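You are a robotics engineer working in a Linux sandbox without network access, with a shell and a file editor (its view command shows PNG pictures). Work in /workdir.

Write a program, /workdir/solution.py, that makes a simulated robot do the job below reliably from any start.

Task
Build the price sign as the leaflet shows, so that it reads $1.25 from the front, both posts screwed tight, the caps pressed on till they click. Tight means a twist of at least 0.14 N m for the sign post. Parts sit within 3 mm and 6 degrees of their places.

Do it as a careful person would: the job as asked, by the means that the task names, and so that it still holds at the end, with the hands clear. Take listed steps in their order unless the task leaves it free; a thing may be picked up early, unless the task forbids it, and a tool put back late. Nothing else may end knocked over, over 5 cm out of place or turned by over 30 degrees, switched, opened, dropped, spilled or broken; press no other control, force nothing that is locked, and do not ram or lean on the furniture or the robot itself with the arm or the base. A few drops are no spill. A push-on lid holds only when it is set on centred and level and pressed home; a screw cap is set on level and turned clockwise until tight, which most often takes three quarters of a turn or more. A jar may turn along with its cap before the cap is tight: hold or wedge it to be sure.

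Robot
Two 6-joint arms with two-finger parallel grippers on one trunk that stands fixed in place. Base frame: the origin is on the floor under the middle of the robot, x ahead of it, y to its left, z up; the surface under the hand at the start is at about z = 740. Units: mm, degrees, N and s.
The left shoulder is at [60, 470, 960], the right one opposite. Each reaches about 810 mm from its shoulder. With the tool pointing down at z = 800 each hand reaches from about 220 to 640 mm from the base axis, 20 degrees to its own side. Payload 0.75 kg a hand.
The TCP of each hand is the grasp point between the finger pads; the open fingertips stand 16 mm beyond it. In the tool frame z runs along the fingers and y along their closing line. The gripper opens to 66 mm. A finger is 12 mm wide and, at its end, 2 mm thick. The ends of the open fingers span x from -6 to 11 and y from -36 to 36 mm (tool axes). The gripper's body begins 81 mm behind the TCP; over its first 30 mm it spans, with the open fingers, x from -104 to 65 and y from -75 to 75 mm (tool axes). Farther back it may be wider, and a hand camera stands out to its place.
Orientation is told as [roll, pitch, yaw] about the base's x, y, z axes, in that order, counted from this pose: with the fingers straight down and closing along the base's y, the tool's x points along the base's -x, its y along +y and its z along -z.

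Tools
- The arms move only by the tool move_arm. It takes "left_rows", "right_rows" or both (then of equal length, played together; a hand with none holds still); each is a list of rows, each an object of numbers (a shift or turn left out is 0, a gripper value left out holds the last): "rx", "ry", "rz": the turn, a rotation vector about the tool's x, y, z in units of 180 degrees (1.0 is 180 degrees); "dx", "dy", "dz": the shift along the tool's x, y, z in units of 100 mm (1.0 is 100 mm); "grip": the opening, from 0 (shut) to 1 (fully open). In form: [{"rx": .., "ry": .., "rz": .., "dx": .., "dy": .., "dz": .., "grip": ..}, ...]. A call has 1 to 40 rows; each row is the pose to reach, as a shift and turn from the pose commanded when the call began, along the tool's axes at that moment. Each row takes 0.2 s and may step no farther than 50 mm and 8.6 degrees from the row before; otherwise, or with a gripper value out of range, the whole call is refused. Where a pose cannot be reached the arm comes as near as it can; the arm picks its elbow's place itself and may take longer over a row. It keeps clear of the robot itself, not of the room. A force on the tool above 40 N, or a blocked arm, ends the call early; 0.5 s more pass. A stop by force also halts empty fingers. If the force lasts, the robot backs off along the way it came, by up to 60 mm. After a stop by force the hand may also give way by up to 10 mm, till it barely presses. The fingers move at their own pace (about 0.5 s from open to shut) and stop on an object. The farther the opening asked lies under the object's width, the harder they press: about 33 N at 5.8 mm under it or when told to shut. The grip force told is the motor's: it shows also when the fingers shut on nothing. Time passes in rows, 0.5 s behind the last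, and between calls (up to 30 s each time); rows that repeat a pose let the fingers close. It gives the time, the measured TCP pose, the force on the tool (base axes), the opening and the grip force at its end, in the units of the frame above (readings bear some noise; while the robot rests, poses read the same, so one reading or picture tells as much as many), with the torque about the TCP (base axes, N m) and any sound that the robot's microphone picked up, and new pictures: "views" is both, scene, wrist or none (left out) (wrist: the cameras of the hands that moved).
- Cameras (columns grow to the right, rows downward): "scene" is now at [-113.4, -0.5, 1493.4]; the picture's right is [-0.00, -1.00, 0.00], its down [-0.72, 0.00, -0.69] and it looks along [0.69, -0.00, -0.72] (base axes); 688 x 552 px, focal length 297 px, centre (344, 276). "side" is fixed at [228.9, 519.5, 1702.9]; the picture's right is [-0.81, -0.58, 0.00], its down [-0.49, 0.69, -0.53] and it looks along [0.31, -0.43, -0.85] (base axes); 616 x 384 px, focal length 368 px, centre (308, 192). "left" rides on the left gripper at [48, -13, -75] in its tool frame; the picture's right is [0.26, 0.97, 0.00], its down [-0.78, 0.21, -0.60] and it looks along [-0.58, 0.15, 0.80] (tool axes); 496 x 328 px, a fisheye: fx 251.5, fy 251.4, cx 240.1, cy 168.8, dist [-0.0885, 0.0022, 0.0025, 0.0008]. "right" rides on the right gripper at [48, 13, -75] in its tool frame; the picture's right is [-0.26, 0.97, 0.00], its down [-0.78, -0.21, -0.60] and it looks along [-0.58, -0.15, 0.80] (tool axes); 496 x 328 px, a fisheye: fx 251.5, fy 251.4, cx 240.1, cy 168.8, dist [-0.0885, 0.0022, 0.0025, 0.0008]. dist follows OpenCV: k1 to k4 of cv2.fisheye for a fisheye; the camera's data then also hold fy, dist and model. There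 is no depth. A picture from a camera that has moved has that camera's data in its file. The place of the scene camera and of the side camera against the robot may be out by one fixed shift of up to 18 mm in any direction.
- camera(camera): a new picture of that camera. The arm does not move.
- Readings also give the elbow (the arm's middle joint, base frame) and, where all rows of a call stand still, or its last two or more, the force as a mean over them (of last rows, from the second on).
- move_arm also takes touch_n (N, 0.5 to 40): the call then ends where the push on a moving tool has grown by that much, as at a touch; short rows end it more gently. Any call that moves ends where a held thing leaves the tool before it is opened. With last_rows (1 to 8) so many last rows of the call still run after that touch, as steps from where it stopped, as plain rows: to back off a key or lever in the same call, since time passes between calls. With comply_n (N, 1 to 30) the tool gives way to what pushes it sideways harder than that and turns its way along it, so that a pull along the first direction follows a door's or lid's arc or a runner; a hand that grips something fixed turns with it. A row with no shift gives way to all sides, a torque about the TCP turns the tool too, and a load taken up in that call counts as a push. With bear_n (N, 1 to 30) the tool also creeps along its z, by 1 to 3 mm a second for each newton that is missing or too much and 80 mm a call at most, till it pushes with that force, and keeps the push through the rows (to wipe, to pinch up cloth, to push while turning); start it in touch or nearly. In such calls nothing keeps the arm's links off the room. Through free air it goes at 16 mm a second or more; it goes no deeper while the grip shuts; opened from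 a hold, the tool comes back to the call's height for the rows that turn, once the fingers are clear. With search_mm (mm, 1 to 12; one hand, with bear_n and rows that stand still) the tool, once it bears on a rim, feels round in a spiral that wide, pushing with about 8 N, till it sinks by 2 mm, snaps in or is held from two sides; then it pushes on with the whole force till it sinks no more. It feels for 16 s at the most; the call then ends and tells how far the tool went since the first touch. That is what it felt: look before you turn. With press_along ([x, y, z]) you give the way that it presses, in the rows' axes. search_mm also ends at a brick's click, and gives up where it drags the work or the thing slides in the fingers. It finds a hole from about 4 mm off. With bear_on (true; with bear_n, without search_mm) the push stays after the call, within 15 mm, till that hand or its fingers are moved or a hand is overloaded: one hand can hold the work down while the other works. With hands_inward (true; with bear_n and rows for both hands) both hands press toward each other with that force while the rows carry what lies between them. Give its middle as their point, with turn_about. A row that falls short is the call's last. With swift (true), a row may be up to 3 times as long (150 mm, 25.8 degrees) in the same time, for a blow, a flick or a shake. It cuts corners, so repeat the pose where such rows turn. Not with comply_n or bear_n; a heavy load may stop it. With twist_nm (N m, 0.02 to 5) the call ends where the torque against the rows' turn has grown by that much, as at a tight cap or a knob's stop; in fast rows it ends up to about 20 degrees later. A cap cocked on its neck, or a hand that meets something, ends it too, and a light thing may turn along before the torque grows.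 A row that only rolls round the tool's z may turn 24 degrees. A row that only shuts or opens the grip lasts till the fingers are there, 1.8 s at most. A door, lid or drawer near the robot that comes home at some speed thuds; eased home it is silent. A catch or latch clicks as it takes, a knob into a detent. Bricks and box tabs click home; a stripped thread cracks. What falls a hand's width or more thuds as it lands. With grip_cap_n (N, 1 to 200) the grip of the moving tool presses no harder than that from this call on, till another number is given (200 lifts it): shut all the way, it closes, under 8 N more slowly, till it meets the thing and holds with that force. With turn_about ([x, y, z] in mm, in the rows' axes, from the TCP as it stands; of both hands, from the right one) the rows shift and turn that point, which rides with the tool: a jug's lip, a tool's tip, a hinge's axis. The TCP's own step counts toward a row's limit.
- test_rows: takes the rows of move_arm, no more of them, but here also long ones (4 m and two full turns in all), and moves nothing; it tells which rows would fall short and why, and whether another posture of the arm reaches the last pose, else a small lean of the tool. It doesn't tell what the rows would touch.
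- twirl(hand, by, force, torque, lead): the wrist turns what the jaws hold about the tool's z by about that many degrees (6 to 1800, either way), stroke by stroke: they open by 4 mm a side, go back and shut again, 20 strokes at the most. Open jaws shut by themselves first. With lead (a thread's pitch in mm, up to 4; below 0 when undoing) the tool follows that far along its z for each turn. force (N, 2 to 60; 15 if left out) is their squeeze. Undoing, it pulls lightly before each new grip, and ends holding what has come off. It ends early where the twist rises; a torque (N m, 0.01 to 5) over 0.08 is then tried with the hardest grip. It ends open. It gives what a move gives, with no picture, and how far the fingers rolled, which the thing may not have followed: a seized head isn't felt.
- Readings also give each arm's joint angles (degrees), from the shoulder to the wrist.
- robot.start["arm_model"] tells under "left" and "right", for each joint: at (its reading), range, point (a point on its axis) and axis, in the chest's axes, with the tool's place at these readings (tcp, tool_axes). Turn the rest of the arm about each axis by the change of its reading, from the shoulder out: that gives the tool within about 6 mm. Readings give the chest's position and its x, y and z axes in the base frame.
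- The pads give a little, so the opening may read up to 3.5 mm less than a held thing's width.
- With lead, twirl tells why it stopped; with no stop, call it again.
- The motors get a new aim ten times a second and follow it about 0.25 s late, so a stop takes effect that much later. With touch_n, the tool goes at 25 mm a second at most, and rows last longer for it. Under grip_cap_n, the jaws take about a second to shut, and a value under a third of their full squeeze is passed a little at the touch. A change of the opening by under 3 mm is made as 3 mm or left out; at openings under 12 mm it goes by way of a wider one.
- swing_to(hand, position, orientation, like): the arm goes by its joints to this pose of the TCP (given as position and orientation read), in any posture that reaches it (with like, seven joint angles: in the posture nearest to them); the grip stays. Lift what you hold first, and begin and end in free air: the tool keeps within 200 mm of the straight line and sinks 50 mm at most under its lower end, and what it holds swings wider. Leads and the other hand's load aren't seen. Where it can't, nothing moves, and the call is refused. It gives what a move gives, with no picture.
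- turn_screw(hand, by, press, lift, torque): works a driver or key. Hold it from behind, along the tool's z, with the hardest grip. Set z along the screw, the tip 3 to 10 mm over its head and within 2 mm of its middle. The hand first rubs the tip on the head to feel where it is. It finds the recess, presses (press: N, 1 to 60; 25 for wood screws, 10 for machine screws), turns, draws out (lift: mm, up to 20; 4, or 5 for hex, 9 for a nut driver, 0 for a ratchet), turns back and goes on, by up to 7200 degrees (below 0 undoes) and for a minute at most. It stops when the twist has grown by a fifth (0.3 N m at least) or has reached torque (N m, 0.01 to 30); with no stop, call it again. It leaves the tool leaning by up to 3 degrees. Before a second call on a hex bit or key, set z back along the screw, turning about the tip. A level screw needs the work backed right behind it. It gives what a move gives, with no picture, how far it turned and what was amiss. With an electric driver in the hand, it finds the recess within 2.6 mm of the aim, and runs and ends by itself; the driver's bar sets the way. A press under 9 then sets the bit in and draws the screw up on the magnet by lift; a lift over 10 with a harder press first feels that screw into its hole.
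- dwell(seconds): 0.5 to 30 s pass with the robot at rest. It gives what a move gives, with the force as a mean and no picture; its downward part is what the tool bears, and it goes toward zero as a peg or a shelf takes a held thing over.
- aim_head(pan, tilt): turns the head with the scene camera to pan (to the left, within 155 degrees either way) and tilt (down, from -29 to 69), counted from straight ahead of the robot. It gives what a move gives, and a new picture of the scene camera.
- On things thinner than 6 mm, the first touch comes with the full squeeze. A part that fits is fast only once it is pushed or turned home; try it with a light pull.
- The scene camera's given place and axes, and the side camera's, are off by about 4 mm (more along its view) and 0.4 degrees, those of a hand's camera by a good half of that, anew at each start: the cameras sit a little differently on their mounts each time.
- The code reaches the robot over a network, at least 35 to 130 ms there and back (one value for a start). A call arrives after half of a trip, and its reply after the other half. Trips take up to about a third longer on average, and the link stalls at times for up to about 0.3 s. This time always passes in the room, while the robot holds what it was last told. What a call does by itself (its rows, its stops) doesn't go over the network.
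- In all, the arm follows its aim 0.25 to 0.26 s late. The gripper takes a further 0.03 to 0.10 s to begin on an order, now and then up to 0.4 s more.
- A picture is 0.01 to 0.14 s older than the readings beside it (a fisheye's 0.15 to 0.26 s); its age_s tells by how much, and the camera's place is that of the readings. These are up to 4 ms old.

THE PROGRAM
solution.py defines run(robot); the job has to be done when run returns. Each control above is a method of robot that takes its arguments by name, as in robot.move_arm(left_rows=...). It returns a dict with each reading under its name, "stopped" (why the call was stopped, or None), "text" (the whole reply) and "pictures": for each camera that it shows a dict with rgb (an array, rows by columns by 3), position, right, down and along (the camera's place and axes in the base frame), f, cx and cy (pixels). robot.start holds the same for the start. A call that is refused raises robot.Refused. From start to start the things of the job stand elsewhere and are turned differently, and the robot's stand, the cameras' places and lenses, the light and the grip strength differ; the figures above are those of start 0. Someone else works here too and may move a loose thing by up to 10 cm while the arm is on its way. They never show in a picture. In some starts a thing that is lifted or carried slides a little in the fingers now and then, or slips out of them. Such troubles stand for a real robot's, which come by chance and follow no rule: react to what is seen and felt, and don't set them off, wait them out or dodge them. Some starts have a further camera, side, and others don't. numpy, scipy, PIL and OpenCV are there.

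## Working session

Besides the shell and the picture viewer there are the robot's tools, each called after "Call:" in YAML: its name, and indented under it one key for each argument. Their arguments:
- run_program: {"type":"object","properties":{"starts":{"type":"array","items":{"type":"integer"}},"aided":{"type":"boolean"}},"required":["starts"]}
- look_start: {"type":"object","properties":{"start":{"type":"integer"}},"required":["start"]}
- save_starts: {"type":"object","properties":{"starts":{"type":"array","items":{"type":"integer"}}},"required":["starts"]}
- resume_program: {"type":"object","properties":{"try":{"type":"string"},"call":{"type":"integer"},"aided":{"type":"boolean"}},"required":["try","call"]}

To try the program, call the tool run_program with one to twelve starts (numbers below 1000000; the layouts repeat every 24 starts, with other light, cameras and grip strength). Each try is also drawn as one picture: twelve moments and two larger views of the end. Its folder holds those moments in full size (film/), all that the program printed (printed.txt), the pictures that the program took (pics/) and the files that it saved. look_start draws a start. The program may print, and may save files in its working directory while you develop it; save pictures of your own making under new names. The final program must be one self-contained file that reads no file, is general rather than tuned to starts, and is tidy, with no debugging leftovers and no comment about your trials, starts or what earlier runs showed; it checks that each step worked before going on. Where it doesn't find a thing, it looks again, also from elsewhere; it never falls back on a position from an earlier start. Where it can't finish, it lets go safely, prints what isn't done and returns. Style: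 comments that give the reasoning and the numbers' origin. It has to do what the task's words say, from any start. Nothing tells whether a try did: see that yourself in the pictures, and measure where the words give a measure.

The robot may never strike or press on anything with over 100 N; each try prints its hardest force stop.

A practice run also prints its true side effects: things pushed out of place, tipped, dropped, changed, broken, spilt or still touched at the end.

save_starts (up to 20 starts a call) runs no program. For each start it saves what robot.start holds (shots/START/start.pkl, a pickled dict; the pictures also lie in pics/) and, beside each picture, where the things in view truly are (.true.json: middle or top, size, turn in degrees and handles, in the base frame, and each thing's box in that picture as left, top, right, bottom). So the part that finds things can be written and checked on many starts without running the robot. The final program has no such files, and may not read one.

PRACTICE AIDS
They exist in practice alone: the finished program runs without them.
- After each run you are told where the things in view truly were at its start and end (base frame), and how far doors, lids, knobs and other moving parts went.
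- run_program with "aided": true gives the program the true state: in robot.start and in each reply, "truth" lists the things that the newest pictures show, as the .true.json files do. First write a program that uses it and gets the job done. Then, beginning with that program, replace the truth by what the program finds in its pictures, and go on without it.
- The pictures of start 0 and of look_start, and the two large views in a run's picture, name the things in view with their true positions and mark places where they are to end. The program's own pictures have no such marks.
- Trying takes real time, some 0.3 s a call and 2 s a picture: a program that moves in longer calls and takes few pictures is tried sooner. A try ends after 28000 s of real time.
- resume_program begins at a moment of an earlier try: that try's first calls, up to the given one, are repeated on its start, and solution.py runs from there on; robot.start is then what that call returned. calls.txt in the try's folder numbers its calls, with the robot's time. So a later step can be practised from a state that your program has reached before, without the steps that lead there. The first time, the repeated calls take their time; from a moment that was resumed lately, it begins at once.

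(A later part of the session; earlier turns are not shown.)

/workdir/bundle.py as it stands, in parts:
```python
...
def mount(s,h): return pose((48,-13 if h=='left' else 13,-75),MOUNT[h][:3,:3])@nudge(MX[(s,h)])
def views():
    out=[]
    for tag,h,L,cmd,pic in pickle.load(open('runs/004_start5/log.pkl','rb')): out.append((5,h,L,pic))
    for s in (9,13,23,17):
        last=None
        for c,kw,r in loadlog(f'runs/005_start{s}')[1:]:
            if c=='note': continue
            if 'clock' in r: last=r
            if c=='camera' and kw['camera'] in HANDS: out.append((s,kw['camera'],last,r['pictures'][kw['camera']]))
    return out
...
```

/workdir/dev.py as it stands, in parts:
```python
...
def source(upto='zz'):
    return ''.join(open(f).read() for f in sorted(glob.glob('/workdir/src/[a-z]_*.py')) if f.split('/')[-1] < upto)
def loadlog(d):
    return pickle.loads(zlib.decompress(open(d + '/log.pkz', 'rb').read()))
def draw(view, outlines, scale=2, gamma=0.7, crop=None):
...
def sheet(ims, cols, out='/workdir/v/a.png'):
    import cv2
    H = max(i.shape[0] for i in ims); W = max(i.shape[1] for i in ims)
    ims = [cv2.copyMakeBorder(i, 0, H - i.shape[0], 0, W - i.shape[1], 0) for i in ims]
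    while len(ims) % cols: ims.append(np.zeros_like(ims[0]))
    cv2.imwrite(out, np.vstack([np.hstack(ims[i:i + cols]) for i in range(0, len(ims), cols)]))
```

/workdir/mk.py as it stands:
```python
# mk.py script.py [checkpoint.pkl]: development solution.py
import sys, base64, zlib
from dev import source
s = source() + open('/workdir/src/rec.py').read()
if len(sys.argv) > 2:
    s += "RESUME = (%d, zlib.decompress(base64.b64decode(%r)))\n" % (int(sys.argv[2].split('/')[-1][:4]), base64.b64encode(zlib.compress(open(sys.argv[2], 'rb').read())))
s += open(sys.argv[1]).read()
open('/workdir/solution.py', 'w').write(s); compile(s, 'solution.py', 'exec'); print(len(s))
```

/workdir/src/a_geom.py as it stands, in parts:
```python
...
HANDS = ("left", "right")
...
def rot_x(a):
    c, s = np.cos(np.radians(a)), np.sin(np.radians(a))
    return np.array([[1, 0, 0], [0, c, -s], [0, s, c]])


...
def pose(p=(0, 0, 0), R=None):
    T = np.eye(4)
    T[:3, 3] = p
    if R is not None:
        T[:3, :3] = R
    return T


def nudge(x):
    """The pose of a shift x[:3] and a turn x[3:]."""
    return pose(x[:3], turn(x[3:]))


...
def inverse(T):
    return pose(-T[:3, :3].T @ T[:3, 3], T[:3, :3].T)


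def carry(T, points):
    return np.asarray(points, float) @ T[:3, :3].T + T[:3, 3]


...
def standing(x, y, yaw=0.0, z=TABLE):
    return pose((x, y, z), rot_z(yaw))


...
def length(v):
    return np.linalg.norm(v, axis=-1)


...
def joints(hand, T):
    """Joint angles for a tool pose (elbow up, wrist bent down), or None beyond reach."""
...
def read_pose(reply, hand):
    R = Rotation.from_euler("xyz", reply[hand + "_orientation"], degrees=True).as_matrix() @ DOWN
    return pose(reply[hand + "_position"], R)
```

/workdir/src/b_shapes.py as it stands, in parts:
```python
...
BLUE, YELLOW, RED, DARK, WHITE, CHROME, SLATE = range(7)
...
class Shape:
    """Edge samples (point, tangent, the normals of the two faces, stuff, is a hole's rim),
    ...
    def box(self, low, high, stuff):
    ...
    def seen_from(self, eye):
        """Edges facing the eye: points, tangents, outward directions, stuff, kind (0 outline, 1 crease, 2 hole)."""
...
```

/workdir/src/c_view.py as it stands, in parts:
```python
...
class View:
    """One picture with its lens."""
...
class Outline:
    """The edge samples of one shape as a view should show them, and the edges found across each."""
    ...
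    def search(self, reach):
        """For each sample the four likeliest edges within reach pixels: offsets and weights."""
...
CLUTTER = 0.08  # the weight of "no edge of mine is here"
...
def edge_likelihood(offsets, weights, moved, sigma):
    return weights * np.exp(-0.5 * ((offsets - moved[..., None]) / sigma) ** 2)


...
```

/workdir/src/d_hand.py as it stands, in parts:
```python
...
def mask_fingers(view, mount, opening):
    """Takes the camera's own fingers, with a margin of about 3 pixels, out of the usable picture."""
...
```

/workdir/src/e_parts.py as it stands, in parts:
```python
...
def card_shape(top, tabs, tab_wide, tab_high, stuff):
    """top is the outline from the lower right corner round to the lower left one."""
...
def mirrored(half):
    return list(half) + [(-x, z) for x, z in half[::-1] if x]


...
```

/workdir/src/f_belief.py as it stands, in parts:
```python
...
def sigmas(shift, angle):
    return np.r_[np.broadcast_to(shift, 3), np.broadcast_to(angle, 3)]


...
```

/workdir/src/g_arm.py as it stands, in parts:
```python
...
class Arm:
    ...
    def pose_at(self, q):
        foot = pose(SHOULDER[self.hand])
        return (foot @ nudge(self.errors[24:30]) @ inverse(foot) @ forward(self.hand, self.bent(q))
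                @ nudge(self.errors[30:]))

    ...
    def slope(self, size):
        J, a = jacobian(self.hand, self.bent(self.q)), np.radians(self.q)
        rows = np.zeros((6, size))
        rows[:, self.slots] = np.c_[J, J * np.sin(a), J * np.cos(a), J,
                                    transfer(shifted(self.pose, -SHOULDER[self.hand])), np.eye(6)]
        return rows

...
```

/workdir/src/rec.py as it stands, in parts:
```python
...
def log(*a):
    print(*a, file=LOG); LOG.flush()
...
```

```bash
cd /workdir
cat > refine.py <<'EOF'
from dev import *; exec(source())
from scipy.spatial import cKDTree
def looks(run):
    "(n, hand, view, state) for each look of a run"
    L=loadlog('runs/'+run); pics={}; out=[]; last={}
    for c,kw,r in L:
        if c=='camera': last.setdefault(kw['camera'],[]).append(r['pictures'][kw['camera']])
        if c=='note' and kw=='look':
            n,h,st=r
            if h in HANDS:
                V=View(last[h][-1]); q,w,T,C=st['arms'][h]; mask_fingers(V,inverse(T)@C,w); out.append((n,h,V,st))
    return out
def refine(make,g,names,items,sched=((14,4),(10,3),(8,2),(5,1.5),(4,1),(3,.8),(3,.7),(3,.7)),pri=(3,1.5),step=3.0):
    "items: [view, place in camera, hiders in camera]"
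    g=dict(g)
    for reach,sig in sched:
        S=make(g); SP={k:make({**g,k:g[k]+0.1}) for k in names}; m=len(names); n=m+6*len(items)
        H=np.diag(np.r_[np.full(m,1/step**2),np.tile(1/sigmas(*pri)**2,len(items))]); b=np.zeros(n); OO=[]; tot=[]
        for v,(V,pl,hid) in enumerate(items):
            o=Outline(V,S,pl,hid).search(reach); OO.append(o)
            if not len(o.pixels): continue
            like=edge_likelihood(o.offsets,o.weights,np.zeros(len(o.pixels)),sig); sh=like/(CLUTTER+like.sum(1,keepdims=True)); wt=sh.sum(1)/max(sig,.9)**2; e=(sh*o.offsets).sum(1)/np.maximum(sh.sum(1),1e-6)
            eye=inverse(pl)[:3,3]; f0=S.seen_from(eye); mine=f0[cKDTree(f0[:,:3]).query(o.points)[1]]; key=lambda f:np.c_[f[:,:3],3*np.abs(f[:,3:6]),2*f[:,6:9]]; J=[]
            for k in names:
                f1=SP[k].seen_from(eye); d=f1[cKDTree(key(f1)).query(key(mine))[1],:3]-o.points; d-=mine[:,3:6]*np.sum(d*mine[:,3:6],1)[:,None]; d[length(d)>0.2]=0; J.append(np.sum(d*o.slope[:,:3],1)/0.1)
            J=np.c_[np.array(J).T,o.slope]; ix=np.r_[0:m,m+6*v:m+6*v+6]; H[np.ix_(ix,ix)]+=(J*wt[:,None]).T@J; b[ix]+=J.T@(wt*e); tot.append(np.c_[sh.sum(1),e])
        d=np.linalg.solve(H,b)
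        for j,k in enumerate(names): g[k]+=d[j]
        for v,it in enumerate(items): it[1]=it[1]@nudge(d[m+6*v:m+6*v+6])
    t=np.vstack(tot); sd=np.sqrt(np.diag(np.linalg.inv(H)))
    print('rms %.2f found %.2f'%(np.sqrt((t[:,0]*t[:,1]**2).sum()/t[:,0].sum()),t[:,0].mean()),{k:'%.2f+-%.2f'%(g[k],sd[j]) for j,k in enumerate(names)})
    return g,OO
def merge(parts):
    S=Shape()
    for s,T in parts:
        R=T[:3,:3]; e=s.edges.copy(); e[:,:3]=carry(T,e[:,:3])
        for i in (3,6,9): e[:,i:i+3]=e[:,i:i+3]@R.T
        S.edges=np.vstack([S.edges,e]); r=s.rounds.copy(); r[:,[0,1,3]]+=T[:3,3]; S.rounds=np.vstack([S.rounds,r])
        S.hulls+=[np.c_[h[:,:3]@R.T,h[:,3]-h[:,:3]@R.T@T[:3,3]] for h in s.hulls]; S.drums+=[(x+T[0,3],y+T[1,3],r,a+T[2,3],b+T[2,3]) for x,y,r,a,b in s.drums]
    return S
EOF
cat > t9.py <<'EOF'
from refine import *
def make(g):
    class A: pass
    a=A(); a.__dict__.update(g)
    hd=card_shape(mirrored([(95,a.ht)]+[(x,81-a.arch*(x/95)**2-a.a4*((x/95)**4-(x/95)**2)) for x in (95,76,57,38,19,0)]),(-50,50),a.hw,a.ht,RED)
    ft=card_shape(mirrored([(45-a.fc,a.ft),(45,a.ft+a.fc),(45,45-a.fc),(45-a.fc,45)]),(0,),a.fw,a.ft,WHITE)
    st=Shape().box((-a.l,-a.w0,0),(a.l,a.w1,a.h),SLATE)
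    return merge([(st,pose()),(hd,pose((0,22,a.hz),rot_x(a.hl))),(ft,pose((0,-22,a.fz),rot_x(a.fl)))])
g=dict(ht=11,arch=15,a4=0,hw=32,fc=3,ft=10,fw=41.5,l=90,w0=40,w1=36,h=16,hz=5,fz=5,hl=0,fl=0)
items=[]
import bundle as B
for tag,h,L,cmd,pic in pickle.load(open('runs/004_start5/log.pkl','rb')):
    if h=='left':
        res=pickle.load(open('bundle.pkl','rb'))[2]; m=[r for r in res if r[0]==5 and r[2]['clock']==L['clock']]
        V=View(pic); mask_fingers(V,B.mount(5,h),L['left_grip_width']); a=Arm('left'); a.errors[:6]=[-.54,.21,-.77,1.44,.21,-1.02]; a.errors[24:27]=[-4.2,2.5,.9]
        C=a.pose_at(joints(h,read_pose(L,h)))@B.mount(5,h); items.append([V,inverse(C)@standing(638,320,-90),[]])
items=[it for it in items if len(Outline(it[0],make(g),it[1]).pixels)>170 and length(it[1][:3,3])<380]; print(len(items))
g,OO=refine(make,g,['l','w0','w1','h','arch'],items)
g,OO=refine(make,g,[k for k in g if k not in('hl','fl')],items,sched=((5,1.5),(4,1),(3,.8),(3,.7),(3,.7)))
o=np.argsort([-len(o.pixels) for o in OO]); sheet([draw(items[i][0],[OO[i]],2)[::-1,::-1][100:,200:950] for i in o[:4]],2)
EOF
python t9.py
```

```text
2
rms 0.27 found 0.85 {'l': '85.55+-0.20', 'w0': '36.84+-0.17', 'w1': '36.00+-3.00', 'h': '14.37+-0.29', 'arch': '14.41+-0.33'}
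rms 0.26 found 0.86 {'ht': '11.24+-0.42', 'arch': '14.09+-0.41', 'a4': '-0.89+-1.20', 'hw': '30.53+-3.00', 'fc': '2.80+-0.43', 'ft': '10.93+-0.45', 'fw': '41.50+-3.00', 'l': '85.31+-0.51', 'w0': '36.87+-0.59', 'w1': '36.00+-3.00', 'h': '14.16+-0.35', 'hz': '4.51+-1.00', 'fz': '4.38+-1.01'}
```

View /workdir/v/a.png

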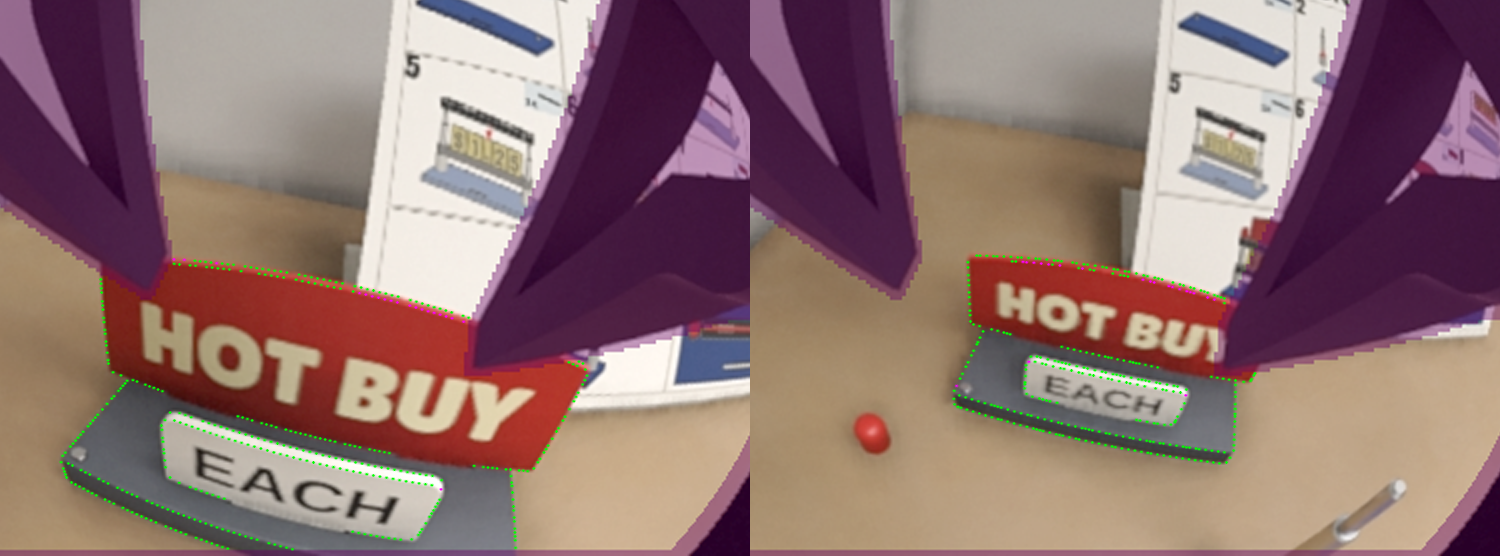

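```bash
cd /workdir && ls -la . src runs v | head -150
```

```text
.:
total 78180
drwxr-xr-x  8 agent agent     4096 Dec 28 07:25 .
drwxr-xr-x 22 root  root      4096 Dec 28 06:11 ..
-rw-r--r--  1 agent agent 39872089 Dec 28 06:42 bundle.pkl
-rw-r--r--  1 agent agent     4228 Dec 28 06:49 bundle.py
-rw-r--r--  1 agent agent     3278 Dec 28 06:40 bundle2.py
-rw-r--r--  1 agent agent     1547 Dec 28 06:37 dev.py
-rw-r--r--  1 agent agent     1933 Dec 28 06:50 ex1.py
-rw-r--r--  1 agent agent     1733 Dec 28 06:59 ex2.py
-rw-r--r--  1 agent agent     1229 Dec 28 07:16 ex3.py
-rw-r--r--  1 agent agent     3249 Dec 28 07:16 exlib.py
-rw-r--r--  1 agent agent     1379 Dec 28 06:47 lay.py
-rw-r--r--  1 agent agent      474 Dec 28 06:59 mk.py
-rw-r--r--  1 agent agent     4391 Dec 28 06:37 mounts.pkl
drwxr-xr-x  2 agent agent     4096 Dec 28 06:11 pics
-rw-r--r--  1 agent agent     2701 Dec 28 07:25 refine.py
drwxr-xr-x 13 agent agent     4096 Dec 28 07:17 runs
drwxr-xr-x 26 agent agent     4096 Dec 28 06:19 shots
-rw-r--r--  1 agent agent   203160 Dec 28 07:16 solution.py
drwxr-xr-x  2 agent agent     4096 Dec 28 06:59 src
drwxr-xr-x  3 agent agent     4096 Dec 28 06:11 start0
-rw-r--r--  1 agent agent     2015 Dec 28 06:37 t1.py
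-rw-r--r--  1 agent agent     3720 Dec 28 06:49 t2.py
-rw-r--r--  1 agent agent      324 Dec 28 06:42 t3.py
-rw-r--r--  1 agent agent     3024 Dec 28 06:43 t4.py
-rw-r--r--  1 agent agent      832 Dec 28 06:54 t5.py
-rw-r--r--  1 agent agent     2598 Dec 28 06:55 t6.py
-rw-r--r--  1 agent agent     1550 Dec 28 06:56 t7.py
-rw-r--r--  1 agent agent     1058 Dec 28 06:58 t8.py
-rw-r--r--  1 agent agent     1504 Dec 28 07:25 t9.py
-rw-r--r--  1 agent agent      710 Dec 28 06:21 tile.py
drwxr-xr-x  2 agent agent     4096 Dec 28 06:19 v
-rw-r--r--  1 agent agent 39839620 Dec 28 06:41 views.pkl
-rw-r--r--  1 agent agent      888 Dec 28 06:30 zoom.py

runs:
total 52
drwxr-xr-x 13 agent agent 4096 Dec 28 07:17 .
drwxr-xr-x  8 agent agent 4096 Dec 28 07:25 ..
drwxr-xr-x  4 agent agent 4096 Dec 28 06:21 003_start0
drwxr-xr-x  4 agent agent 4096 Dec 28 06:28 004_start5
drwxr-xr-x  4 agent agent 4096 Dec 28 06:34 005_start13
drwxr-xr-x  4 agent agent 4096 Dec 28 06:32 005_start17
drwxr-xr-x  4 agent agent 4096 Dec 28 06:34 005_start23
drwxr-xr-x  4 agent agent 4096 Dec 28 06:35 005_start9
drwxr-xr-x  4 agent agent 4096 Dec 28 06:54 006_start13
drwxr-xr-x  4 agent agent 4096 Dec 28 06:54 006_start5
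drwxr-xr-x  6 agent agent 4096 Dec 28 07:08 007_start5
drwxr-xr-x  5 agent agent 4096 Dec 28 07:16 008_start5
drwxr-xr-x  6 agent agent 4096 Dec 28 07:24 009_start5

src:
total 88
drwxr-xr-x 2 agent agent 4096 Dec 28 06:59 .
drwxr-xr-x 8 agent agent 4096 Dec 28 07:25 ..
-rw-r--r-- 1 agent agent 5046 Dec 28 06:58 a_geom.py
-rw-r--r-- 1 agent agent 8809 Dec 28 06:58 b_shapes.py
-rw-r--r-- 1 agent agent 9725 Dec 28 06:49 c_view.py
-rw-r--r-- 1 agent agent 3259 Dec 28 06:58 d_hand.py
-rw-r--r-- 1 agent agent 3365 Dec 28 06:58 e_parts.py
-rw-r--r-- 1 agent agent 3994 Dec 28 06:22 explib.py
-rw-r--r-- 1 agent agent 5907 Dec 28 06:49 f_belief.py
-rw-r--r-- 1 agent agent 9259 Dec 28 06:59 g_arm.py
-rw-r--r-- 1 agent agent 8181 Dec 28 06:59 h_room.py
-rw-r--r-- 1 agent agent 5257 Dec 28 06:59 rec.py

v:
total 2268
drwxr-xr-x 2 agent agent    4096 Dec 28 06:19 .
drwxr-xr-x 8 agent agent    4096 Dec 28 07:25 ..
-rw-r--r-- 1 agent agent  892252 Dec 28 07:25 a.png
-rw-r--r-- 1 agent agent 1419243 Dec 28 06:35 b.png
```

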